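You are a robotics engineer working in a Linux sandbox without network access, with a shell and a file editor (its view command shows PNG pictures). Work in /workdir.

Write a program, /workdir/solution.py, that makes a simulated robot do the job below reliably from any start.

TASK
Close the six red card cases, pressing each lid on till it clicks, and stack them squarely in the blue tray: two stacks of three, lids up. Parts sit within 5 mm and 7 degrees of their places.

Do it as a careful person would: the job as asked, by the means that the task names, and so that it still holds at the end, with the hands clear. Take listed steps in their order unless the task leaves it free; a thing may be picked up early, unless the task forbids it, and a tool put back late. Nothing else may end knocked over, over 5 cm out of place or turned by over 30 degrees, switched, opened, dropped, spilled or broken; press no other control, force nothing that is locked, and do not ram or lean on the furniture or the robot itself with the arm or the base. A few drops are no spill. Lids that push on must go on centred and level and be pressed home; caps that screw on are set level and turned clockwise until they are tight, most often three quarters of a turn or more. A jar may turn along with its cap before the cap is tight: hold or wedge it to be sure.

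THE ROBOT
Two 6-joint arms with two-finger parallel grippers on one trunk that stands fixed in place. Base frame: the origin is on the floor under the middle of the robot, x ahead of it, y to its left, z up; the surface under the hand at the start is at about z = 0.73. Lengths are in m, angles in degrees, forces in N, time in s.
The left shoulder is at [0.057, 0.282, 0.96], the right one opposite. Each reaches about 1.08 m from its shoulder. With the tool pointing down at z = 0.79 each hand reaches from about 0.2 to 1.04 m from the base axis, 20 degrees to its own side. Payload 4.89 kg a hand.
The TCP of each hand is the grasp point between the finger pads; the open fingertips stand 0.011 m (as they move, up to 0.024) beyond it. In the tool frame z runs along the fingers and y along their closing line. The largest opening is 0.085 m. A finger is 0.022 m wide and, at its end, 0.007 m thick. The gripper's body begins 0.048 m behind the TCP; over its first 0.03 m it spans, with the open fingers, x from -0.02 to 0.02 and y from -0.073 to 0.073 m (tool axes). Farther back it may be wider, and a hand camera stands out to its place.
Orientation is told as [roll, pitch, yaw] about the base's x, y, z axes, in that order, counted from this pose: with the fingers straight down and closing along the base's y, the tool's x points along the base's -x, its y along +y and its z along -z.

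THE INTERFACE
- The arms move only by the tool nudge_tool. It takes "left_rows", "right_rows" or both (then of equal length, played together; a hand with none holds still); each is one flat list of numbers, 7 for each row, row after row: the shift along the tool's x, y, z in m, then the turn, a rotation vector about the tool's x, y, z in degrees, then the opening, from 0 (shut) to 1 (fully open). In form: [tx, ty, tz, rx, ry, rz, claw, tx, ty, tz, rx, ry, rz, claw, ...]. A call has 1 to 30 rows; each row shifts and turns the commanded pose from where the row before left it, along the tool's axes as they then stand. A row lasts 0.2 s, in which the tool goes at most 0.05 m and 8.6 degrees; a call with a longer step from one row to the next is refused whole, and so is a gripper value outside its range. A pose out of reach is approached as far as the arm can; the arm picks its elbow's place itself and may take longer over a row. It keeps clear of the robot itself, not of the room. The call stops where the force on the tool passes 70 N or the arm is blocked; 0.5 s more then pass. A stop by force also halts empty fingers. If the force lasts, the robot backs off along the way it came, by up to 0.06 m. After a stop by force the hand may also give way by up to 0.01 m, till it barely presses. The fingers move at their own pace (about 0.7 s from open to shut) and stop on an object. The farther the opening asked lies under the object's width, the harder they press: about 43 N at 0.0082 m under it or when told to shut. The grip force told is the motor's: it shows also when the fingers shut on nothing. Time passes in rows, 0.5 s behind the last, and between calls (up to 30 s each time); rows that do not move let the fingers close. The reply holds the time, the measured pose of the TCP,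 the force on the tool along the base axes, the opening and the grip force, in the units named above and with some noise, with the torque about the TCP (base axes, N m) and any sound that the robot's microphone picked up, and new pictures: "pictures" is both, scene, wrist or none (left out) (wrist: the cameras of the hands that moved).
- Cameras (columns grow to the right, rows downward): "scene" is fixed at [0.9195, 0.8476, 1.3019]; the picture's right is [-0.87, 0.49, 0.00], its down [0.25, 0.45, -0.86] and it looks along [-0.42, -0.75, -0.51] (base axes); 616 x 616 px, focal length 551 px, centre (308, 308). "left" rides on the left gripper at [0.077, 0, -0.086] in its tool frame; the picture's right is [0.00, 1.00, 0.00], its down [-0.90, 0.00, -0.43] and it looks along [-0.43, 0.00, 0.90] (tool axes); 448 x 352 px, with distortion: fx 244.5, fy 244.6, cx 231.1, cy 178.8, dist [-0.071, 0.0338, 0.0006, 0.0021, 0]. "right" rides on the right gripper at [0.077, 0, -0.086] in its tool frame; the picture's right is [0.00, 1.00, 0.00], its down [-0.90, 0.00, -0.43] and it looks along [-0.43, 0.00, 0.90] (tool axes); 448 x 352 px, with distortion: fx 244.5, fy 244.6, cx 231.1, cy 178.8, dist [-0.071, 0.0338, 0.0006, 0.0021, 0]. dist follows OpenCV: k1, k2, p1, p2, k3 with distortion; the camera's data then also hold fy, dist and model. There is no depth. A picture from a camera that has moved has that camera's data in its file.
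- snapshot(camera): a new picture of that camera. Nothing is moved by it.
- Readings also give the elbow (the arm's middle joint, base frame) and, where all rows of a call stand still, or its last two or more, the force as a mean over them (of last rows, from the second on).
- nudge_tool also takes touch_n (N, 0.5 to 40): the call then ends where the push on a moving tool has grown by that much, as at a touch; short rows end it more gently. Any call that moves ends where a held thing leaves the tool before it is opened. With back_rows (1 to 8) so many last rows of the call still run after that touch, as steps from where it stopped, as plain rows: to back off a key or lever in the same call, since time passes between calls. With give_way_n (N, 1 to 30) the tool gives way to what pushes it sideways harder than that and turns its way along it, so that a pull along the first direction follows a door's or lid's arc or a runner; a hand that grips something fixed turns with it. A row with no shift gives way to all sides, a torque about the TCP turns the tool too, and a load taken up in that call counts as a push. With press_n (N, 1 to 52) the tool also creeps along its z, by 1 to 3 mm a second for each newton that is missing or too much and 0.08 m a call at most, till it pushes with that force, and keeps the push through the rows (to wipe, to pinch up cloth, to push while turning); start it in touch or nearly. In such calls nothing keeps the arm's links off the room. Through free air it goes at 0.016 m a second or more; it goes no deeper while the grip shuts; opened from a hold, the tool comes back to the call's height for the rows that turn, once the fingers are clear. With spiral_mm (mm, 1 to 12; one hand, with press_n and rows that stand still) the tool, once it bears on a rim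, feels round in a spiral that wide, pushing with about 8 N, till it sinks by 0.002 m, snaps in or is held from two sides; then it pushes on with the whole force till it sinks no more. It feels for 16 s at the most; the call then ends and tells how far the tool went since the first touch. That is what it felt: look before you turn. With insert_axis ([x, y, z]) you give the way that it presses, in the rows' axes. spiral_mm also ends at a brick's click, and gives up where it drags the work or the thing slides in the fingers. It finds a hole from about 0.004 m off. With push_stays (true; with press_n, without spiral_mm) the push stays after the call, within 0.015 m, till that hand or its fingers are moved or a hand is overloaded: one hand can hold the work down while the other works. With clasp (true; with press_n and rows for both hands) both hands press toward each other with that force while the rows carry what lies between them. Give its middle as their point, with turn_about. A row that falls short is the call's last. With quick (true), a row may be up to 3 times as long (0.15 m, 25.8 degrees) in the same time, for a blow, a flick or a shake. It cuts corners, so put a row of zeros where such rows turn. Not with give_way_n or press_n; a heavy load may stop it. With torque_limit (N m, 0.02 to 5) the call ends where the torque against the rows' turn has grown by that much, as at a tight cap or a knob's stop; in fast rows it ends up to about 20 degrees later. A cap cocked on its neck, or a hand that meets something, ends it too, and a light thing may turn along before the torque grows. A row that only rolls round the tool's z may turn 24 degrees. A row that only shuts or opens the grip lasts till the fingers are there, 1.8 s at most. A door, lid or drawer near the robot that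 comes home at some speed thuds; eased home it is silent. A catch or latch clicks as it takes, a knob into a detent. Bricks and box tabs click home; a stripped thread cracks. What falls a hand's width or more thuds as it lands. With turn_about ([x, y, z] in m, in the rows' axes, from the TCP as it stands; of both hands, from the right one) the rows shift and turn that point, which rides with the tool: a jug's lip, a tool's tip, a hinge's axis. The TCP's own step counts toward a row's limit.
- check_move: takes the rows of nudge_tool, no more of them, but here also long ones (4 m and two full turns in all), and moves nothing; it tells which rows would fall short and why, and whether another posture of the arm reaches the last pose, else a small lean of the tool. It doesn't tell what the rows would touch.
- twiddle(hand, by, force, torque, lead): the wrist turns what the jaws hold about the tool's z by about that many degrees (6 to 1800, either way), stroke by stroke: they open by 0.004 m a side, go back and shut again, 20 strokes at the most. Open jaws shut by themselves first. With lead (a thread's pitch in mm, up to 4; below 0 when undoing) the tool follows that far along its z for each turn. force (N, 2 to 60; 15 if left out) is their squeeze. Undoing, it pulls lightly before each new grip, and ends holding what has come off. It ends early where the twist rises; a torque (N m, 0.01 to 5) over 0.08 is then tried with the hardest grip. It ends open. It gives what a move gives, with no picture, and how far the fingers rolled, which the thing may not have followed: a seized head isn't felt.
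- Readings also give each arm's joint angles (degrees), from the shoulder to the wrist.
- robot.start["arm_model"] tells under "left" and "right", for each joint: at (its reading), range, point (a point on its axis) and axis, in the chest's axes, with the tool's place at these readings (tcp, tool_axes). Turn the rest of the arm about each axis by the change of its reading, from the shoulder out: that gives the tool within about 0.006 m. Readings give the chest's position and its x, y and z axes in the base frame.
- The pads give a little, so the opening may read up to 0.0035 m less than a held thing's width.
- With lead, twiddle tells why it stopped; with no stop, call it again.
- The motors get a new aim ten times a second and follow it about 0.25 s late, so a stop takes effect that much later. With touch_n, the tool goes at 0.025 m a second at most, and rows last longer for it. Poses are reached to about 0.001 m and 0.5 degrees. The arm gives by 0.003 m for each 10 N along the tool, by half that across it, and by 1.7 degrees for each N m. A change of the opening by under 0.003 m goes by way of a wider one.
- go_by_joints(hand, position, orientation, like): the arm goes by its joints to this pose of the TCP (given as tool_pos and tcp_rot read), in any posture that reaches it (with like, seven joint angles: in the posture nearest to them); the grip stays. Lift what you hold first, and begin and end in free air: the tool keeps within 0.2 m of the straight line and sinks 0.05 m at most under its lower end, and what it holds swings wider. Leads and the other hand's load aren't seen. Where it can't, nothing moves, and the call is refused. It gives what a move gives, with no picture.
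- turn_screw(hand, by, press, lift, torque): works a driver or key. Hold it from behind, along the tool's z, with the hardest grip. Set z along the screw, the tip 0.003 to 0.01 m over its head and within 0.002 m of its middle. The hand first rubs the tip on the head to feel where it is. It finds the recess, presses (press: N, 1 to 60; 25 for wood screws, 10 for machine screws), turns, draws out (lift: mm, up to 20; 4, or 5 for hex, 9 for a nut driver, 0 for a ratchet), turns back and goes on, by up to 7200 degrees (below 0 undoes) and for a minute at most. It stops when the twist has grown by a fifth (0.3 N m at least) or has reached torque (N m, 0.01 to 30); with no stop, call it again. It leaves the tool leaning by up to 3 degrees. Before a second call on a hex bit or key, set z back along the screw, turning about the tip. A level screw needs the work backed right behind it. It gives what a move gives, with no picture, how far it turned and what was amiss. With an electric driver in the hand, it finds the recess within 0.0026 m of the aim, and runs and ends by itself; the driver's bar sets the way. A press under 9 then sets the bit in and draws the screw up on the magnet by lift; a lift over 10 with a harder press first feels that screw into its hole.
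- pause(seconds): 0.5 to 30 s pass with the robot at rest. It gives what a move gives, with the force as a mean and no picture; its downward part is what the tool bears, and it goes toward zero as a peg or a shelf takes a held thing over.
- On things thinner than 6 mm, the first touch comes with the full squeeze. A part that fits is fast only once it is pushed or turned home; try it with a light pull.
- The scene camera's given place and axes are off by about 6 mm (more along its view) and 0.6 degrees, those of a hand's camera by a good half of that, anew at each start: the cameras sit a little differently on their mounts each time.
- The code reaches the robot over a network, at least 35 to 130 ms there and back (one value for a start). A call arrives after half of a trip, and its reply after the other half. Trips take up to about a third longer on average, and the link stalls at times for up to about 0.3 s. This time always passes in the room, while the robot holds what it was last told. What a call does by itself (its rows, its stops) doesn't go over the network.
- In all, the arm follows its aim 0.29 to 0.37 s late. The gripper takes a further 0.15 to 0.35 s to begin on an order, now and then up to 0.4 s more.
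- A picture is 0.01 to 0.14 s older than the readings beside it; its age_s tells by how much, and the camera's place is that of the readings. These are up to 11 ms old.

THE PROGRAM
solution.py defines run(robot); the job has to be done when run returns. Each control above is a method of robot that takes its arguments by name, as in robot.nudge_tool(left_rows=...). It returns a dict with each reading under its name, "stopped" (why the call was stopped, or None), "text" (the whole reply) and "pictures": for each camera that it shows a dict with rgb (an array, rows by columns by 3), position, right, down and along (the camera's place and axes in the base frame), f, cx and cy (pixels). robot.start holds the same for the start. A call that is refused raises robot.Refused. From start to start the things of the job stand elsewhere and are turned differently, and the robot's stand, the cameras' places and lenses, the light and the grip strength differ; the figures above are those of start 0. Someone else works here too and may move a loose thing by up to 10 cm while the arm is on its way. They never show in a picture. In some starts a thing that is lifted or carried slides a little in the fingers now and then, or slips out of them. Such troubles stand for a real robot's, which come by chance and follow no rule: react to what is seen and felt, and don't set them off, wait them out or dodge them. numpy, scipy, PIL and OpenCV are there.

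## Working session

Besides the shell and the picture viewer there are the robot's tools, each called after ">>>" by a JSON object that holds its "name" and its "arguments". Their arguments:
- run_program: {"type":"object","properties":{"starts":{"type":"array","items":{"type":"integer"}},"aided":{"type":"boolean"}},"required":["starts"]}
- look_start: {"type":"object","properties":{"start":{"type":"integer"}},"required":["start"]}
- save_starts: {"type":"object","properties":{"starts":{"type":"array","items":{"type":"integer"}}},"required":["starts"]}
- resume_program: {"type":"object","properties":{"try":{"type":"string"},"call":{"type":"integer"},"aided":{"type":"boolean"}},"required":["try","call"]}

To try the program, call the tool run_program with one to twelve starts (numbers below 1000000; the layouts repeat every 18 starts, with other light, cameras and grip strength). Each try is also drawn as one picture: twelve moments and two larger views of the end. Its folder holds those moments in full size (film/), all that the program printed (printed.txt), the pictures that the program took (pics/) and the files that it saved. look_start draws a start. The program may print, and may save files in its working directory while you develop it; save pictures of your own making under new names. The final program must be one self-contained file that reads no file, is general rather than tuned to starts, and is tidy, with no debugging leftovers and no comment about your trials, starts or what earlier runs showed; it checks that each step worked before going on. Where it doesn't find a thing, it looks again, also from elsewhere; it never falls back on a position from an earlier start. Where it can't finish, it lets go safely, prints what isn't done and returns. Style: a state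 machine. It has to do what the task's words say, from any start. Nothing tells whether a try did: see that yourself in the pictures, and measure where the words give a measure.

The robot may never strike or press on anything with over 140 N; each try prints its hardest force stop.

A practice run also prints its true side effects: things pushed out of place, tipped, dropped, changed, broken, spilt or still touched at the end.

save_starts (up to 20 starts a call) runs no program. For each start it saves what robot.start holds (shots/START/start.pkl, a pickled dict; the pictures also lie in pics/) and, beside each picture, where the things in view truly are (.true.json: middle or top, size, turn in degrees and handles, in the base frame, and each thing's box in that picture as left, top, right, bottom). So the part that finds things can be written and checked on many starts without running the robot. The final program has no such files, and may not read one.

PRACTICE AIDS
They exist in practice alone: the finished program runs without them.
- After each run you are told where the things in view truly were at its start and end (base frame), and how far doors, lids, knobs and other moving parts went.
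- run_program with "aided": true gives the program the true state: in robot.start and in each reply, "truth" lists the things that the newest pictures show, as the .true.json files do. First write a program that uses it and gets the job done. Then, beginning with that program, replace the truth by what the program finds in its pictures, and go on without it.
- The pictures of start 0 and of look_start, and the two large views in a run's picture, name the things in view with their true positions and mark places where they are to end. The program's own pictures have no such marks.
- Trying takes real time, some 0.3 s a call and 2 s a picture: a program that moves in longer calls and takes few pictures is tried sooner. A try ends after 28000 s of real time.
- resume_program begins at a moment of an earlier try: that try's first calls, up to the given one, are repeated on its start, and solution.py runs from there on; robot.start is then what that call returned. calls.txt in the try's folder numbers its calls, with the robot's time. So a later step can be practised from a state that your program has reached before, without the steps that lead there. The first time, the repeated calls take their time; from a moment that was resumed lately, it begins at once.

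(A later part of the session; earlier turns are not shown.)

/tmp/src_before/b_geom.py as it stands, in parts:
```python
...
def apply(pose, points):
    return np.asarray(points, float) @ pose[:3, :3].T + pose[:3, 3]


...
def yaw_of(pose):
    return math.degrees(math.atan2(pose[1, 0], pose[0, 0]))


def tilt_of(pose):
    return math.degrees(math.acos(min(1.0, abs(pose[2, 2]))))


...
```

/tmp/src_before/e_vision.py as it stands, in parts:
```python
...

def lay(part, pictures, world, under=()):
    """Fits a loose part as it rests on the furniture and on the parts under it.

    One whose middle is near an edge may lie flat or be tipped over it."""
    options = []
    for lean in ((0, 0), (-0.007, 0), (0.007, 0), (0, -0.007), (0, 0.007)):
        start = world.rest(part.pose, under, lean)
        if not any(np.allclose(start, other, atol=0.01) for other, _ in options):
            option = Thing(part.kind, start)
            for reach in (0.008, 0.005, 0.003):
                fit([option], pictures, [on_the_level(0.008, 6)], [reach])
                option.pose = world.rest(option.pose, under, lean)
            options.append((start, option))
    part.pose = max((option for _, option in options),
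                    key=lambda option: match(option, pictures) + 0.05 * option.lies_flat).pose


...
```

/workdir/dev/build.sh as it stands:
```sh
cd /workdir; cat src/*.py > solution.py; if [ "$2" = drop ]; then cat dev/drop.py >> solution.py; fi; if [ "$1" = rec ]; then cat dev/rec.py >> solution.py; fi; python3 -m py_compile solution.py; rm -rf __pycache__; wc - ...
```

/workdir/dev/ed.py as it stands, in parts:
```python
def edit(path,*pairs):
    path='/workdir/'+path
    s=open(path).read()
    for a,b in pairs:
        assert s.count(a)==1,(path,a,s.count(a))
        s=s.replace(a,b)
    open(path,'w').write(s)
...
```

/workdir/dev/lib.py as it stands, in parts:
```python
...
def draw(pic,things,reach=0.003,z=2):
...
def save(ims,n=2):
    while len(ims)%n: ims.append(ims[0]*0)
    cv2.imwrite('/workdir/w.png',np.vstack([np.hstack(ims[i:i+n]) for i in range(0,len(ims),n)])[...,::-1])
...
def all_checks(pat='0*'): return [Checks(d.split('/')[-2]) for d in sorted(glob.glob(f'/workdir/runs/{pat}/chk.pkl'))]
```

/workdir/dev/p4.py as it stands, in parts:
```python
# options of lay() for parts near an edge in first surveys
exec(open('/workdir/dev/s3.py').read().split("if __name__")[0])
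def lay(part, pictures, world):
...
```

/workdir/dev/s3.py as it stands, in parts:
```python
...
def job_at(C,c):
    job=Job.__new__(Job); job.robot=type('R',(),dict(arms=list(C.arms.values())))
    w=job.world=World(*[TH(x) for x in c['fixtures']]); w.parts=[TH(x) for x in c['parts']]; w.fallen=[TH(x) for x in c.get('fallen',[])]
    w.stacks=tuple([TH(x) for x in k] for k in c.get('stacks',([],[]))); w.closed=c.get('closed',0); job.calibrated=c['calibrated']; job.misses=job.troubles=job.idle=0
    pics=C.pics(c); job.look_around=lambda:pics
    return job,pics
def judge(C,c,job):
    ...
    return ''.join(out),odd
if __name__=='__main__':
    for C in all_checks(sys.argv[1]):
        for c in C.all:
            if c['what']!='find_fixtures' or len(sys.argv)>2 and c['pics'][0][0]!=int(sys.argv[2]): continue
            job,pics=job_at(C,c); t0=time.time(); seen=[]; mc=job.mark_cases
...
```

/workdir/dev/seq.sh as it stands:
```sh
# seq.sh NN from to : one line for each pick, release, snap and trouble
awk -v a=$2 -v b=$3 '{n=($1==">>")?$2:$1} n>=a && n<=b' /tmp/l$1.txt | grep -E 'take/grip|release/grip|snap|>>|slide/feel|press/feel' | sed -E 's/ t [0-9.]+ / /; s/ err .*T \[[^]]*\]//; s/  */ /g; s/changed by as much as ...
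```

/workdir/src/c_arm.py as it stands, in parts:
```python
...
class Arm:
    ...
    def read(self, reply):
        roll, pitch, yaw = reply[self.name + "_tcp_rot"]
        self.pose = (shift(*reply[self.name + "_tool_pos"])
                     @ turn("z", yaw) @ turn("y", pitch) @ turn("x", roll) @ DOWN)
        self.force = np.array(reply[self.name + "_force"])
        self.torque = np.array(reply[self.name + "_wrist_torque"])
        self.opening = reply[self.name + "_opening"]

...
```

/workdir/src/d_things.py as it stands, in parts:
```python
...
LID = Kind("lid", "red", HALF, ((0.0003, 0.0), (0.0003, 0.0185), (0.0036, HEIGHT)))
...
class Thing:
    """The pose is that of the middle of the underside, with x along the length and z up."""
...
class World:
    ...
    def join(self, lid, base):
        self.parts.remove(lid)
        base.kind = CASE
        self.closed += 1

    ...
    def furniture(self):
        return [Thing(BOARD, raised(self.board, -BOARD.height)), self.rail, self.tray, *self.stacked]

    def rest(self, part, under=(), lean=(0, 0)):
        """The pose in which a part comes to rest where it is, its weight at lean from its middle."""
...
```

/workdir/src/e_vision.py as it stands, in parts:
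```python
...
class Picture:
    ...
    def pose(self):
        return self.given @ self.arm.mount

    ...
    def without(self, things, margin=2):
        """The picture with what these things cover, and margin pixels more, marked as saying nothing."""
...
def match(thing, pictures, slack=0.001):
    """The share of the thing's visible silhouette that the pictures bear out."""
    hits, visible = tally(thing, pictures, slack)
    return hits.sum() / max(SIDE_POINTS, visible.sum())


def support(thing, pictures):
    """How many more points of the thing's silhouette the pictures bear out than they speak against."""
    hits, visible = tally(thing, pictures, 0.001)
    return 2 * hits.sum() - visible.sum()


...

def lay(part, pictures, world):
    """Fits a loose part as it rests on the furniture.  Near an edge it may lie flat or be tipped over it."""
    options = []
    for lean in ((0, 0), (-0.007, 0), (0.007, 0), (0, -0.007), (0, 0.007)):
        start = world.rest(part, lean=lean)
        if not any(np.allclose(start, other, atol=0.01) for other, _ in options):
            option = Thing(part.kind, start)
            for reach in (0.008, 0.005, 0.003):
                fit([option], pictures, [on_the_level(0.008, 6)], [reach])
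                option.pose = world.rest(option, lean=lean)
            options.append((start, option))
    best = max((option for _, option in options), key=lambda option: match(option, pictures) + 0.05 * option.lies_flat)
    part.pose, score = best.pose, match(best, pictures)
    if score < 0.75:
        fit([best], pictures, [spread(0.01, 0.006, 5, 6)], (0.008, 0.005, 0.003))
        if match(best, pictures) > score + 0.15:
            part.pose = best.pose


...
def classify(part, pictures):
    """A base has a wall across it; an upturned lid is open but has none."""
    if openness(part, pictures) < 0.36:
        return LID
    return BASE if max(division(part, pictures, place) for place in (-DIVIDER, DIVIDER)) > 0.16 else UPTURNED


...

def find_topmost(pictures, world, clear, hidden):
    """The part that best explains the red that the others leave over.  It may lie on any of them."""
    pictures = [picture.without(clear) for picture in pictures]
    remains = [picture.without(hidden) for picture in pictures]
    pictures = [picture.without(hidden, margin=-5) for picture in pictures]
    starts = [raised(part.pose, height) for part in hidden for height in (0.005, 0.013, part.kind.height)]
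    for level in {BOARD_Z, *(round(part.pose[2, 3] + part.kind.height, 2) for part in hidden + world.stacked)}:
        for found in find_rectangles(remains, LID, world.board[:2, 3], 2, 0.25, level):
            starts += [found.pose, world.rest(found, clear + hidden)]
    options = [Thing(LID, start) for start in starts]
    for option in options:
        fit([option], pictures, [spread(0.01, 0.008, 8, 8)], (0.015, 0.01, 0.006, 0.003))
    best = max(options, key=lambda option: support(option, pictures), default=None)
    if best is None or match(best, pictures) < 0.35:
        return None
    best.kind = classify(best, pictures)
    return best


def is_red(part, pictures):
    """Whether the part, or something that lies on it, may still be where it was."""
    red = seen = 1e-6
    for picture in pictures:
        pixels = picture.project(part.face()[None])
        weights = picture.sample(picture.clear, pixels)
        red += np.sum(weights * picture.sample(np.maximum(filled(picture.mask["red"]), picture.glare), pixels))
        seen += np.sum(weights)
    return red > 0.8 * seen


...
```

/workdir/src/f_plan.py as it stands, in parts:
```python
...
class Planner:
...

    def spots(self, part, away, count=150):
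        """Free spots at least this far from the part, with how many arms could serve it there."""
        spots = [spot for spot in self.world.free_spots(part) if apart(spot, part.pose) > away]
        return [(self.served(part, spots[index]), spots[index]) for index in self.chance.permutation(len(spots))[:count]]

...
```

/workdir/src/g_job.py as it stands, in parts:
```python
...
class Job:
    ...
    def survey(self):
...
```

```bash
cd /workdir; export OMP_NUM_THREADS=1; (python3 dev/s3.py 016_start107 > /tmp/a.txt 2>&1 &  python3 dev/s3.py 016_start103 > /tmp/b.txt 2>&1; wait); cat /tmp/a.txt /tmp/b.txt; cat dev/drop.py; cat dev/logs.sh
```

```text
016_start107 4 ok bbbbbblllluu [0, 0] 15s  
016_start107 119 ok bbbbbclllll [0, 0] 11s [('lid', [759, -199, 764], 11)] 
     lid at [ 754.3 -147.1  758.0] e [-4.7 51.9 -6.0] yaw -1 tilt 0/11
016_start107 177 ok bbbbbclllll [0, 0] 11s [('lid', [757, -205, 770], 13)] 
016_start107 295 ok bbccccll [0, 0] 9s [('lid', [627, 60, 769], 13)] 
     lid at [638.5  -7.2 758.0] e [ 11.5 -67.2 -11.0] yaw 1 tilt 0/13
016_start107 332 MISS bcccclll [0, 0] 9s [('lid', [639, 79, 777], 2)] 
     lid at [638.5  -7.2 758.0] e [ -0.5 -86.2 -19.0] yaw 25 tilt 0/2
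016_start107 353 MISS bcccclll [0, 0] 9s [('lid', [639, 79, 777], 2)] 
     lid at [638.5  -7.2 758.0] e [ -0.5 -86.2 -19.0] yaw 25 tilt 0/2
016_start107 374 MISS bcccclll [0, 0] 9s [('lid', [639, 79, 777], 2)] 
     lid at [638.5  -7.2 758.0] e [ -0.5 -86.2 -19.0] yaw 25 tilt 0/2
016_start107 506 MISS ccccll [0, 1] 10s [('base', [656, 18, 776], 0), ('lid', [656, 18, 778], 0)] 
     lid at [ 661.1   14.7  753.0] e [  5.1  -3.3 -25.0] yaw 82 tilt 0/0
016_start107 620 ok bl [3, 2] 2s  
016_start107 694 ok  [3, 3] 1s  
016_start103 4 ok bbbbbblllluu [0, 0] 10s  
016_start103 117 ok bbbbbclllll [0, 0] 10s [('lid', [743, -210, 769], 13)] 
     lid at [ 753.4 -149.3  758.0] e [ 10.4  60.7 -11.0] yaw 5 tilt 0/13
016_start103 167 MISS bbbbcllllll [0, 0] 11s [('lid', [737, -257, 764], 11)] 
     lid at [ 753.4 -149.3  764.0] e [-100.6   -5.3   11.0] yaw 6 tilt 0/0
016_start103 188 MISS bbbbcllllll [0, 0] 11s [('lid', [737, -257, 764], 11)] 
     lid at [ 753.4 -149.3  764.0] e [-100.6   -5.3   11.0] yaw 6 tilt 0/0
016_start103 209 MISS bbbbcllllll [0, 0] 10s [('lid', [737, -257, 764], 11)] 
     lid at [ 753.4 -149.3  764.0] e [-100.6   -5.3   11.0] yaw 6 tilt 0/0
016_start103 270 ok bbbbccllll [0, 0] 6s  
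016_start103 374 ok bcccccl [0, 0] 5s  
016_start103 451 ok ccccc [0, 1] 3s [('base', [806, 218, 769], 13), ('lid', [806, 219, 772], 13)] 
016_start103 476 ok ccccc [0, 1] 4s [('base', [806, 218, 769], 13), ('lid', [806, 219, 772], 13)] 
016_start103 604 ok  [3, 3] 1s  


class Job(Job):
    """Practice only: lets go of some loads on the way, mostly over other things."""
    drops = 0
    def play(self, paths, **options):
        if not hasattr(self, 'luck'):
            self.luck = np.random.default_rng(int(1e4 * sum(abs(v) for v in self.link.start['left_force'] + self.link.start['right_force'] + self.link.start['left_tool_pos'])))
        if len(paths) == 1 and len(self.loads) == 1 and 'touch_n' not in options and self.errand is not None:
            (arm, path), = paths.items()
            stage = self.world.closed == CASES
            if arm in self.loads and path and len(path) >= 4 and apart(path[0], path[-1]) > 0.05 and self.drops < (5 if stage else 3):
                load = self.loads[arm]; w = self.world
                over = [i for i, pose in enumerate(path) if tilt_of(pose @ inverse(load.grasp.pose)) < 20 and any(
                    np.mean(t.top_at(Thing(LID, pose @ inverse(load.grasp.pose)).face()) > TABLE_Z) > 0.2 for t in w.parts + w.stacked + [w.tray])]
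                if over and self.luck.random() < 0.3:
                    self.drops += 1
                    super().play({arm: path[:self.luck.choice(over) + 1]})
                    print('practice drop', load.part.kind.name, np.round(load.part.pose[:3, 3], 3))
                    arm.claw = 1.0; self.robot.play({arm: [arm.aim]}, rest=3)
                    arm.claw = 0.0; self.robot.play({arm: [raised(arm.aim, 0.03)]}, rest=5)
                    self.world.fallen.append(self.loads.pop(arm).part)
                    raise Trouble('dropped')
        return super().play(paths, **options)
# logs.sh PATTERN : replays tries two at a time; per-call logs to /tmp/lNN.txt, checks to chk.pkl
cd /workdir; export OMP_NUM_THREADS=1
for p in "$@"; do ls -d runs/$p; done | sed 's/runs.//' | xargs -P2 -I{} timeout 900 python3 dev/c1.py {}
```

```bash
cd /workdir; export OMP_NUM_THREADS=1; cat dev/ed.py; python3 - <<'EOF'
exec(open('dev/ed.py').read())
edit('src/e_vision.py',
('''    best = max(options, key=lambda option: support(option, pictures), default=None)
    if best is None or match(best, pictures) < 0.35:
        return None
''','''    options = [option for option in options if match(option, pictures) > 0.35]
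    if not options:
        return None
    left = {option: red_area([picture.without([option]) for picture in remains]) for option in options}
    best = max((option for option in options if left[option] < min(left.values()) + 0.1 * red_area(remains) + 150),
               key=lambda option: support(option, pictures))
'''),
('''def find_topmost(''','''def red_area(pictures):
    return sum(np.sum(picture.mask["red"] * picture.clear) for picture in pictures)


def find_topmost('''))
EOF
cat > dev/s4.py <<'EOF'
# like s3, but prints the options of find_topmost; RUN call
import sys
pat,call=sys.argv[1],int(sys.argv[2]); picks=sys.argv[3:]
exec(open('/workdir/dev/s3.py').read().split("if __name__")[0])
import inspect
s=open('/workdir/src/e_vision.py').read(); f=s[s.index('def find_topmost'):s.index('def is_red')]
f=f.replace("    options = [option for option in options if match","    print('hidden',[(h.kind.name,h.pose[:3,3]*1000) for h in hidden],'red',red_area(remains))\n    for o,st in zip(options,starts): print('  opt',st[:3,3]*1000,apply(o.pose,[0,0,.011])*1000,f'yaw {yaw_of(o.pose):.0f} tilt {tilt_of(o.pose):.0f} match {match(o,pictures):.2f} sup {support(o,pictures):.0f} left',red_area([p.without([o]) for p in remains]))\n    options = [option for option in options if match",1)
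exec(f)
for C in all_checks(pat):
    for c in C.all:
        if c['what']!='find_fixtures' or c['pics'][0][0]!=call: continue
        job,pics=job_at(C,c); seen=[]; mc=job.mark_cases
        job.mark_cases=lambda parts:(seen.extend(parts),mc(parts))
        try: job.survey(); r='ok'
        except Trouble: r='MISS'; job.world.parts=seen
        bad,odd=judge(C,c,job)
        print(C.run,call,r,''.join(sorted(p.kind.name[0] for p in job.world.parts)),odd or '',bad,flush=True)
        if picks: save([draw(pics[int(k)],job.world.parts) for k in picks],2)
EOF
(for c in 119 177 295; do python3 dev/s4.py 016_start107 $c; done > /tmp/a.txt 2>&1 &  for c in 117 167; do python3 dev/s4.py 016_start103 $c; done > /tmp/b.txt 2>&1; wait); cat /tmp/a.txt /tmp/b.txt
```

```text
def edit(path,*pairs):
    path='/workdir/'+path
    s=open(path).read()
    for a,b in pairs:
        assert s.count(a)==1,(path,a,s.count(a))
        s=s.replace(a,b)
    open(path,'w').write(s)
def between(path,a,b):
    s=open('/workdir/'+path).read(); i=s.index(a); return s[i:s.index(b,i)]
hidden [('base', array([ 754.3, -146.9,  742.0]))] red 12653.0
  opt [ 754.3 -146.9  747.0] [ 754.6 -147.1  752.6] yaw 95 tilt 1 match 0.93 sup 519 left 12614.0
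  opt [ 754.3 -146.9  755.0] [ 754.5 -147.1  752.7] yaw 95 tilt 1 match 0.93 sup 516 left 12613.0
  opt [ 754.3 -146.9  764.0] [ 754.5 -147.1  752.9] yaw 95 tilt 1 match 0.92 sup 505 left 12578.0
  opt [ 762.2 -201.1  742.0] [ 759.0 -196.8  755.6] yaw 96 tilt 1 match 0.86 sup 380 left 1914.0
  opt [ 762.2 -201.1  758.8] [ 759.0 -197.1  762.5] yaw 96 tilt 9 match 0.86 sup 360 left 1799.0
  opt [ 754.2  258.9  742.0] [ 754.2  258.9  753.0] yaw 92 tilt 0 match 0.00 sup 0 left 12653.0
  opt [ 754.2  258.9  763.3] [ 757.0  260.8  773.8] yaw 93 tilt 18 match 0.00 sup -52 left 12653.0
  opt [ 758.2 -201.1  760.0] [ 758.9 -196.7  756.0] yaw 96 tilt 2 match 0.87 sup 392 left 1914.0
  opt [ 758.2 -201.1  764.0] [ 758.9 -196.7  755.9] yaw 96 tilt 2 match 0.87 sup 386 left 1914.0
  opt [ 746.2  482.9  760.0] [ 746.2  482.9  771.0] yaw 92 tilt 0 match 0.00 sup 0 left 12653.0
  opt [ 746.2  482.9  762.7] [ 743.5  481.0  773.2] yaw 93 tilt 17 match 0.00 sup -34 left 12653.0
016_start107 119 ok bbbbbclllll [('lid', [759, -199, 764], 11)] 
     lid at [ 758.9 -196.7  756.0] e [-0.1  2.3 -8.0] yaw 0 tilt 2/11
hidden [('base', array([ 754.3, -147.1,  742.0]))] red 16797.0
  opt [ 754.3 -147.1  747.0] [ 753.4 -146.3  758.1] yaw 93 tilt 7 match 0.72 sup 245 left 16235.0
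  opt [ 754.3 -147.1  755.0] [ 753.5 -146.2  758.2] yaw 93 tilt 7 match 0.72 sup 251 left 16196.0
  opt [ 754.3 -147.1  764.0] [ 753.5 -146.2  758.3] yaw 93 tilt 7 match 0.72 sup 246 left 16190.0
  opt [ 758.1 -208.9  742.0] [ 757.5 -202.7  767.2] yaw 94 tilt 12 match 0.90 sup 451 left 735.0
  opt [ 758.1 -208.9  759.7] [ 757.4 -202.9  767.6] yaw 94 tilt 13 match 0.91 sup 455 left 735.0
  opt [ 754.1  259.1  742.0] [ 754.1  259.1  753.0] yaw 92 tilt 0 match 0.00 sup 0 left 16797.0
  opt [ 754.1  259.1  763.3] [ 756.9  261.0  773.8] yaw 93 tilt 18 match 0.00 sup -26 left 16797.0
  opt [ 758.1 -204.9  760.0] [ 757.4 -202.8  767.4] yaw 94 tilt 12 match 0.90 sup 451 left 735.0
  opt [ 758.1 -204.9  760.6] [ 757.4 -202.8  767.6] yaw 94 tilt 13 match 0.91 sup 454 left 735.0
  opt [ 850.1 -144.9  760.0] [ 850.1 -144.9  771.0] yaw 92 tilt 0 match 0.00 sup 0 left 16775.0
  opt [ 850.1 -144.9  764.0] [ 850.1 -144.9  775.0] yaw 92 tilt 0 match 0.00 sup 0 left 16785.0
016_start107 177 ok bbbbbclllll [('lid', [757, -205, 770], 13)] 
hidden [('base', array([638.1,  -4.8, 742.0]))] red 21798.0
  opt [638.1  -4.8 747.0] [638.7  -6.8 751.9] yaw 90 tilt 3 match 0.85 sup 326 left 21767.0
  opt [638.1  -4.8 755.0] [638.8  -6.8 751.9] yaw 90 tilt 3 match 0.84 sup 315 left 21767.0
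  opt [638.1  -4.8 764.0] [638.7  -6.9 752.0] yaw 90 tilt 3 match 0.84 sup 320 left 21767.0
  opt [ 622.3   63.4  742.0] [ 626.9   57.8  769.8] yaw 89 tilt 14 match 0.67 sup 199 left 804.0
  opt [ 622.3   63.4  764.0] [ 626.9   57.9  769.9] yaw 89 tilt 14 match 0.67 sup 203 left 802.0
  opt [ 754.3 -144.6  742.0] [ 754.3 -144.6  753.0] yaw 92 tilt 0 match 0.00 sup 0 left 21798.0
  opt [ 754.3 -144.6  764.0] [ 754.3 -144.6  775.0] yaw 92 tilt 0 match 0.00 sup -10 left 21798.0
  opt [ 626.3   63.4  760.0] [ 627.1   57.6  769.0] yaw 89 tilt 13 match 0.62 sup 141 left 808.0
  opt [ 626.3   63.4  764.0] [ 627.1   57.6  769.1] yaw 89 tilt 13 match 0.62 sup 139 left 806.0
  opt [ 746.3  483.4  760.0] [ 746.3  483.4  771.0] yaw 92 tilt 0 match 0.00 sup 0 left 21798.0
  opt [ 746.3  483.4  762.9] [ 743.5  481.5  773.4] yaw 93 tilt 18 match 0.00 sup -40 left 21798.0
016_start107 295 ok bbccccll [('lid', [627, 60, 769], 13)] 
hidden [('base', array([ 753.3, -148.8,  742.0]))] red 16159.0
  opt [ 753.3 -148.8  747.0] [ 753.9 -149.5  750.3] yaw 94 tilt 3 match 0.86 sup 423 left 16021.0
  opt [ 753.3 -148.8  755.0] [ 753.7 -149.5  750.0] yaw 94 tilt 3 match 0.85 sup 414 left 15974.0
  opt [ 753.3 -148.8  764.0] [ 753.7 -149.6  750.9] yaw 94 tilt 2 match 0.87 sup 425 left 15979.0
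  opt [ 741.3 -213.2  742.0] [ 741.8 -209.8  767.4] yaw 89 tilt 12 match 0.78 sup 327 left 278.0
  opt [ 741.3 -213.2  757.7] [ 741.8 -209.9  767.7] yaw 89 tilt 12 match 0.76 sup 314 left 278.0
  opt [ 753.3  258.8  742.0] [ 753.3  258.8  753.0] yaw 92 tilt 0 match 0.00 sup 0 left 16159.0
  opt [ 753.3  258.8  763.3] [ 756.1  260.7  773.8] yaw 93 tilt 18 match 0.00 sup -44 left 16159.0
  opt [ 741.3 -213.2  760.0] [ 741.8 -209.9  767.9] yaw 89 tilt 12 match 0.76 sup 312 left 278.0
  opt [ 741.3 -213.2  757.7] [ 741.8 -209.9  767.7] yaw 89 tilt 12 match 0.76 sup 314 left 278.0
  opt [ 629.3  438.8  760.0] [ 629.3  438.8  771.0] yaw 0 tilt 0 match 0.00 sup -4 left 16159.0
  opt [ 629.3  438.8  764.0] [ 629.3  438.8  775.0] yaw 0 tilt 0 match 0.00 sup -10 left 16159.0
016_start103 117 ok bbbbbclllll [('lid', [743, -210, 769], 13)] 
hidden [('lid', array([ 753.4, -149.3,  753.0]))] red 32204.0
  opt [ 753.4 -149.3  758.0] [ 753.0 -155.2  753.6] yaw 93 tilt 0 match 0.61 sup 107 left 30252.0
  opt [ 753.4 -149.3  766.0] [ 753.0 -155.3  753.6] yaw 93 tilt 0 match 0.61 sup 103 left 30192.0
  opt [ 753.4 -149.3  775.0] [ 753.3 -159.7  764.6] yaw 92 tilt 13 match 0.27 sup -174 left 29374.0
  opt [ 737.2 -261.1  742.0] [ 735.5 -257.6  764.3] yaw 72 tilt 10 match 0.89 sup 399 left 392.0
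  opt [ 737.2 -261.1  759.3] [ 735.4 -257.6  764.5] yaw 72 tilt 11 match 0.91 sup 413 left 392.0
  opt [ 753.2  258.9  742.0] [ 753.2  258.9  753.0] yaw 92 tilt 0 match 0.00 sup 0 left 32204.0
  opt [ 753.2  258.9  763.3] [ 756.0  260.8  773.8] yaw 93 tilt 18 match 0.00 sup -20 left 32204.0
  opt [ 733.2 -257.1  780.0] [ 735.4 -257.6  764.6] yaw 72 tilt 10 match 0.90 sup 406 left 392.0
  opt [ 733.2 -257.1  769.5] [ 735.4 -257.6  764.6] yaw 72 tilt 11 match 0.91 sup 424 left 392.0
  opt [ 749.2 -169.1  780.0] [ 753.8 -163.5  775.6] yaw 90 tilt 15 match 0.11 sup -349 left 27648.0
  opt [ 749.2 -169.1  774.0] [ 753.5 -155.2  755.3] yaw 93 tilt 9 match 0.54 sup 37 left 30183.0
016_start103 167 MISS bbbbcllllll [('lid', [737, -257, 764], 11)] 
     lid at [ 753.4 -149.3  764.0] e [-100.6   -5.3   11.0] yaw 6 tilt 0/0
```

```bash
cd /workdir; export OMP_NUM_THREADS=1; python3 - <<'EOF'
exec(open('dev/ed.py').read())
edit('src/e_vision.py',
('''def lay(part, pictures, world):
    """Fits a loose part as it rests on the furniture.  Near an edge it may lie flat or be tipped over it."""
''','''def lay(part, pictures, world, under=()):
    """Fits a loose part as it rests on what is under it.  Near an edge it may lie flat or be tipped over it."""
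'''),
("start = world.rest(part, lean=lean)","start = world.rest(part, under, lean)"),
("option.pose = world.rest(option, lean=lean)","option.pose = world.rest(option, under, lean)"),
('''    best.kind = classify(best, pictures)
    return best
''','''    resting = Thing(LID, best.pose)
    lay(resting, pictures, world, clear + hidden)
    if match(resting, pictures) > match(best, pictures) - 0.08:
        best = resting
    best.kind = classify(best, pictures)
    return best
'''))
EOF
(python3 dev/s3.py 016_start107 > /tmp/a.txt 2>&1; python3 dev/s3.py 016_start99 >> /tmp/a.txt 2>&1; python3 dev/s3.py 016_start100 >> /tmp/a.txt 2>&1) &  (for s in 103 102 104; do python3 dev/s3.py 016_start$s; done > /tmp/b.txt 2>&1); wait; cat /tmp/a.txt /tmp/b.txt
```

```text
016_start107 4 ok bbbbbblllluu [0, 0] 14s  
016_start107 119 ok bbbbbclllll [0, 0] 11s [('lid', [759, -199, 764], 11)] 
016_start107 177 ok bbbbbclllll [0, 0] 11s [('lid', [757, -205, 770], 13)] 
016_start107 295 ok bbccccll [0, 0] 10s [('lid', [627, 60, 769], 13)] 
016_start107 332 MISS bcccclll [0, 0] 9s [('lid', [639, 79, 777], 2)] 
     lid at [638.5  -7.2 758.0] e [ -0.5 -86.2 -19.0] yaw 25 tilt 0/2
016_start107 353 MISS bcccclll [0, 0] 10s [('lid', [639, 79, 777], 2)] 
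     lid at [638.5  -7.2 758.0] e [ -0.5 -86.2 -19.0] yaw 25 tilt 0/2
016_start107 374 MISS bcccclll [0, 0] 9s [('lid', [639, 79, 777], 2)] 
     lid at [638.5  -7.2 758.0] e [ -0.5 -86.2 -19.0] yaw 25 tilt 0/2
016_start107 506 MISS ccccll [0, 1] 9s [('base', [656, 18, 776], 0), ('lid', [656, 18, 778], 0)] 
     lid at [ 661.1   14.7  753.0] e [  5.1  -3.3 -25.0] yaw 82 tilt 0/0
016_start107 620 ok bl [3, 2] 2s  
016_start107 694 ok  [3, 3] 1s  
016_start99 4 ok bbbbbblllluu [0, 0] 8s  
016_start99 167 ok bbccccll [0, 0] 6s  
016_start99 201 ok bbccccll [0, 0] 8s [('lid', [809, -357, 767], 12)] 
016_start99 275 ok bcccccl [0, 0] 7s [('lid', [633, -155, 768], 14)] 
016_start99 309 ok bcccccl [0, 0] 8s [('lid', [629, -140, 766], 12)] 
016_start99 495 ok ccc [2, 1] 2s [('base', [667, 129, 760], 10), ('lid', [667, 130, 763], 10)] 
016_start99 596 ok  [3, 3] 1s  
016_start100 4 ok bbbbbblllluu [0, 0] 8s  
016_start100 260 ok cccc [1, 1] 3s [('base', [667, 127, 760], 11), ('lid', [667, 127, 763], 11)] 
016_start100 295 ok cccc [1, 1] 3s  
016_start100 388 ok  [3, 3] 1s  
016_start103 4 ok bbbbbblllluu [0, 0] 9s  
016_start103 117 ok bbbbbclllll [0, 0] 12s [('lid', [743, -210, 769], 13)] 
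016_start103 167 MISS bbbbcllllll [0, 0] 11s [('lid', [737, -257, 764], 11)] 
     lid at [ 753.4 -149.3  764.0] e [-100.6   -5.3   11.0] yaw 6 tilt 0/0
016_start103 188 MISS bbbbcllllll [0, 0] 12s [('lid', [737, -257, 764], 11)] 
     lid at [ 753.4 -149.3  764.0] e [-100.6   -5.3   11.0] yaw 6 tilt 0/0
016_start103 209 MISS bbbbcllllll [0, 0] 12s [('lid', [737, -257, 764], 11)] 
     lid at [ 753.4 -149.3  764.0] e [-100.6   -5.3   11.0] yaw 6 tilt 0/0
016_start103 270 ok bbbbccllll [0, 0] 6s  
016_start103 374 ok bcccccl [0, 0] 5s  
016_start103 451 ok ccccc [0, 1] 3s [('base', [806, 218, 769], 13), ('lid', [806, 219, 772], 13)] 
016_start103 476 ok ccccc [0, 1] 4s [('base', [806, 218, 769], 13), ('lid', [806, 219, 772], 13)] 
016_start103 604 ok  [3, 3] 1s  
016_start102 4 ok bbbbbblllluu [0, 0] 13s  
016_start102 109 ok bbbbbclllll [0, 0] 13s [('lid', [785, 240, 771], 14)] 
016_start102 210 ok bbccccll [0, 0] 6s  
016_start102 244 ok bbccccll [0, 0] 9s [('lid', [794, 189, 764], 17)] 
016_start102 484 ok cc [1, 3] 2s  
016_start102 544 ok  [3, 3] 1s  
016_start104 4 ok bbbbbblllluu [0, 0] 11s  
016_start104 120 ok bbbbbclllll [0, 0] 9s [('lid', [769, -213, 769], 13)] 
016_start104 247 ok bbccccll [0, 0] 5s [('lid', [734, -19, 763], 10)] 
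016_start104 441 ok c [3, 2] 1s [('base', [668, 51, 761], 6), ('lid', [668, 51, 764], 6)] 
016_start104 483 ok  [3, 3] 1s  
```

```bash
cd /workdir; export OMP_NUM_THREADS=1; python3 dev/s4.py 016_start107 332 4 5 6 7; cp w.png m0.png; python3 dev/s4.py 016_start107 506 4 5 6 7; sh dev/seq.sh 107 280 700
```

```text
hidden [('lid', array([638.5,  -7.2, 747.0]))] red 25032.0
  opt [638.5  -7.2 752.0] [635.4  -0.5 753.0] yaw 89 tilt 1 match 0.43 sup -59 left 22450.0
  opt [638.5  -7.2 760.0] [635.4  -0.6 753.2] yaw 89 tilt 0 match 0.44 sup -55 left 22489.0
  opt [638.5  -7.2 769.0] [635.3  -0.7 753.7] yaw 89 tilt 1 match 0.42 sup -76 left 22486.0
  opt [ 642.1   91.7  742.0] [ 642.3   77.8  753.8] yaw 13 tilt 11 match 0.09 sup -642 left 3045.0
  opt [ 642.1   91.7  766.5] [ 640.2   78.2  780.3] yaw 13 tilt 34 match 0.23 sup -394 left 3207.0
  opt [ 618.1  379.7  742.0] [ 618.1  379.7  753.0] yaw 61 tilt 0 match 0.00 sup 0 left 25032.0
  opt [ 618.1  379.7  764.0] [ 618.1  379.7  775.0] yaw 61 tilt 0 match 0.00 sup -39 left 25032.0
  opt [ 638.1   79.7  770.0] [ 639.4   79.2  777.0] yaw 65 tilt 2 match 0.80 sup 284 left 1195.0
  opt [ 638.1   79.7  767.4] [ 639.4   79.2  777.0] yaw 66 tilt 2 match 0.80 sup 285 left 1195.0
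016_start107 332 MISS bcccclll [('lid', [639, 79, 777], 2)] 
     lid at [638.5  -7.2 758.0] e [ -0.5 -86.2 -19.0] yaw 25 tilt 0/2
hidden [('lid', array([ 661.1,   14.7,  742.0]))] red 15703.0
  opt [ 661.1   14.7  747.0] [ 660.9   18.3  754.6] yaw 90 tilt 2 match 0.82 sup 303 left 15213.0
  opt [ 661.1   14.7  755.0] [ 660.9   18.3  754.7] yaw 90 tilt 2 match 0.81 sup 298 left 15208.0
  opt [ 661.1   14.7  764.0] [ 660.9   18.3  754.7] yaw 90 tilt 2 match 0.82 sup 306 left 15213.0
  opt [ 662.1   19.0  742.0] [ 656.2   18.5  777.1] yaw 8 tilt 1 match 0.93 sup 626 left 629.0
  opt [ 662.1   19.0  764.0] [ 656.2   18.5  777.2] yaw 8 tilt 1 match 0.92 sup 616 left 629.0
  opt [ 634.1 -145.0  742.0] [ 634.1 -145.0  753.0] yaw 92 tilt 0 match 0.00 sup 0 left 15703.0
  opt [ 634.1 -145.0  762.9] [ 631.3 -146.8  773.4] yaw 93 tilt 18 match 0.00 sup -42 left 15703.0
  opt [ 654.1   23.0  760.0] [ 656.2   18.5  777.1] yaw 8 tilt 1 match 0.93 sup 622 left 629.0
  opt [ 654.1   23.0  764.0] [ 656.2   18.5  777.1] yaw 8 tilt 1 match 0.93 sup 622 left 629.0
  opt [ 798.1  115.0  760.0] [ 798.1  115.0  771.0] yaw 0 tilt 0 match 0.00 sup 0 left 15703.0
  opt [ 798.1  115.0  772.7] [ 798.1  115.0  783.7] yaw -0 tilt 0 match 0.00 sup -135 left 15703.0
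  opt [ 654.1   19.0  770.0] [ 656.2   18.5  777.2] yaw 8 tilt 1 match 0.92 sup 614 left 629.0
  opt [ 654.1   19.0  764.0] [ 656.2   18.5  777.1] yaw 8 tilt 1 match 0.93 sup 622 left 629.0
  opt [ 834.1 -305.0  770.0] [ 834.1 -305.0  781.0] yaw 92 tilt 0 match 0.00 sup -1 left 15703.0
  opt [ 834.1 -305.0  760.5] [ 831.2 -303.8  771.0] yaw 91 tilt 17 match 0.00 sup -78 left 15703.0
016_start107 506 MISS ccccll [('base', [656, 18, 776], 0), ('lid', [656, 18, 778], 0)] 
     lid at [ 661.1   14.7  753.0] e [  5.1  -3.3 -25.0] yaw 82 tilt 0/0
287 pick/TAKE r 1 [ 638.7 -146.3 759.6] 0.08 
 >> 289 practice drop lid [0.6 0.1 0.8]
 >> 291 CLOSE: dropped
321 press/feel l 22 [635.5 -5.8 776.7] 0.0 
324 press/feel l 22 [639.5 -44.2 785.6] 0.0 
327 press/feel l 23 [639.6 28.8 809.8] 0.0 11 (left): TOUCH; 
 >> 328 PRESS: there is no lid on the base
 >> 351 SURVEY: the parts that show do not add up to six cases
 >> 372 SURVEY: the parts that show do not add up to six cases
401 pick/TAKE l 1 [647.7 97.9 786.4] 0.0804 
408 move/put_on_board/REL l 1 [ 637.9 -123.5 763.7] 0.0854 
416 pick/TAKE r 1 [636.3 -5.0 766.1] 0.0748 
422 move/put_on_board/REL r 1 [662.1 15.8 765.9] 0.0856 
431 pick/TAKE l 1 [747.6 485.4 760.8] 0.0741 
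438 move/put_on_board/REL l 1 [750.3 416.3 760.7] 0.0854 
444 pick/TAKE l 1 [619.6 378.3 757.9] 0.0799 
469 close/feel l 10 [751.9 415.2 760.7] 0.0799 10 (left): TOUCH; heard: snap
471 close/push_home/REL l 1 [752.0 415.2 760.8] 0.0854 
479 pick/TAKE l 1 [857.8 254.8 765.4] 0.0798 
490 stack/REL l 1 [797.8 113.5 771.6] 0.0853 
498 pick/TAKE l 1 [626.1 194.2 765.5] 0.0801 
 >> 500 practice drop case [0.7 0.0 0.8]
 >> 502 STACK: dropped
533 pick/TAKE r 1 [656.5 18.6 793.5] 0.0803 
552 stack/REL r 1 [797.8 -1.5 778.1] 0.0854 
562 pick/TAKE r 1 [ 854.3 -305.2 759.8] 0.0802 
573 stack/REL r 1 [797.2 -0.2 791.3] 0.0855 
584 pick/TAKE l 1 [750.3 414.6 759.5] 0.08 
594 stack/REL l 1 [799.0 116.0 790.6] 0.0851 
604 pick/TAKE l 1 [ 757.1 -145.9 761.0] 0.08 
615 stack/REL l 1 [797.9 -1.9 816.7] 0.0853 
647 slide/feel r 11 [645.5 18.3 766.6] 0.0855 
656 pick/TAKE r 1 [ 638.3 -142.4 760.3] 0.0799 
671 close/push_home r 7 [651.2 21.1 763.1] 0.0799 heard: snap
673 close/push_home/REL r 1 [651.1 21.0 763.2] 0.0854 
679 pick/TAKE r 1 [652.1 19.5 763.8] 0.0801 
689 stack/REL r 1 [796.4 112.6 819.7] 0.0853 
```

View /workdir/w.png

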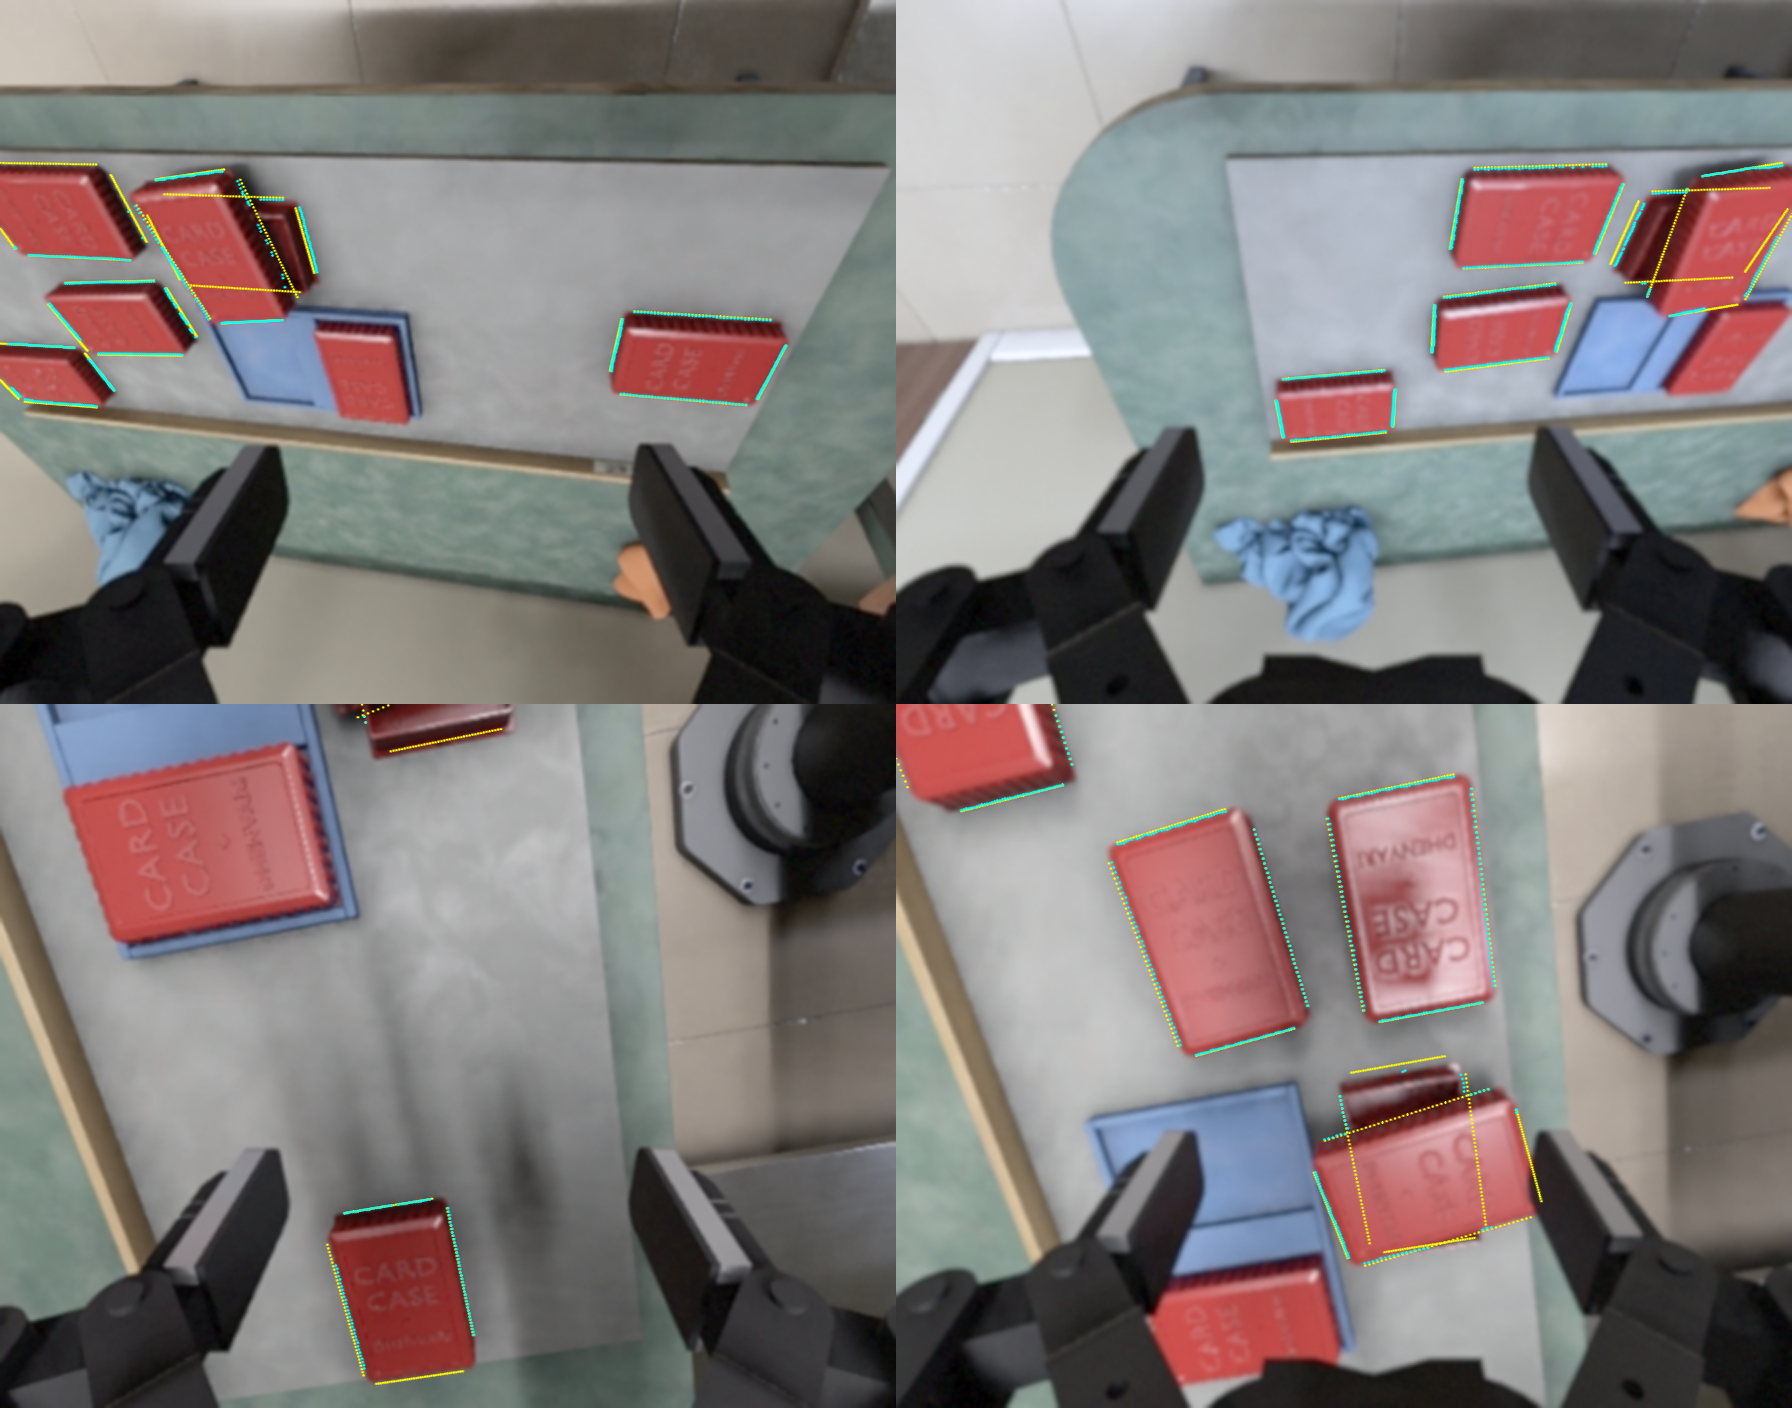

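```bash
cd /workdir; export OMP_NUM_THREADS=1; python3 - <<'EOF'
exec(open('dev/ed.py').read())
edit('src/f_plan.py',
('''    def spots(self, part, away, count=150):
        """Free spots at least this far from the part, with how many arms could serve it there."""''','''    def spots(self, part, away):
        """Some free spots at least this far from the part, with how many arms could serve it there."""'''),
("[:count]]","[:150]]"))
EOF
(python3 dev/fake.py 5 11 > /tmp/a.txt 2>&1 & python3 dev/fake.py 8 16 > /tmp/b.txt 2>&1; wait); tail -n 12 /tmp/a.txt /tmp/b.txt; sh dev/build.sh rec
```

```text
==> /tmp/a.txt <==
Done: six closed cases stand in the tray, in two stacks of three.
5 OK 579s calls 269 pics 84 cpu 36 Drb Drl Dlu Dlb Cl Hl32 Hr32 Cr Mrb Cr Mlb Cr Sr Sl Sr Sl Sr Sr15 []
Done: six closed cases stand in the tray, in two stacks of three.
11 OK 585s calls 278 pics 80 cpu 43 Drb Cl Hl32 Cr Mlb Cl Mlb28 Cl Mlb25w Mlu45w Hl32 Drc4 Sr Sr Sr Sr Sr Sr []

==> /tmp/b.txt <==
Done: six closed cases stand in the tray, in two stacks of three.
8 OK 683s calls 318 pics 85 cpu 69 Dlb Drb Hr32 Cr Cl Mlb Mll15 Cl Mlb15 Mlu45w Hl32 Mlb25w Mlb Mlc Drl Cr Sr Sr Sl Sr Sr Sl []
Done: six closed cases stand in the tray, in two stacks of three.
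16 OK 582s calls 270 pics 82 cpu 38 Drb Dlu Hr32 Drb Cr Cl Cr Mlu Hl32 Mlbw Cl Sl15 Sr15 Sl15 Sr15 Sr15 Sl15 []
1782 solution.py
```

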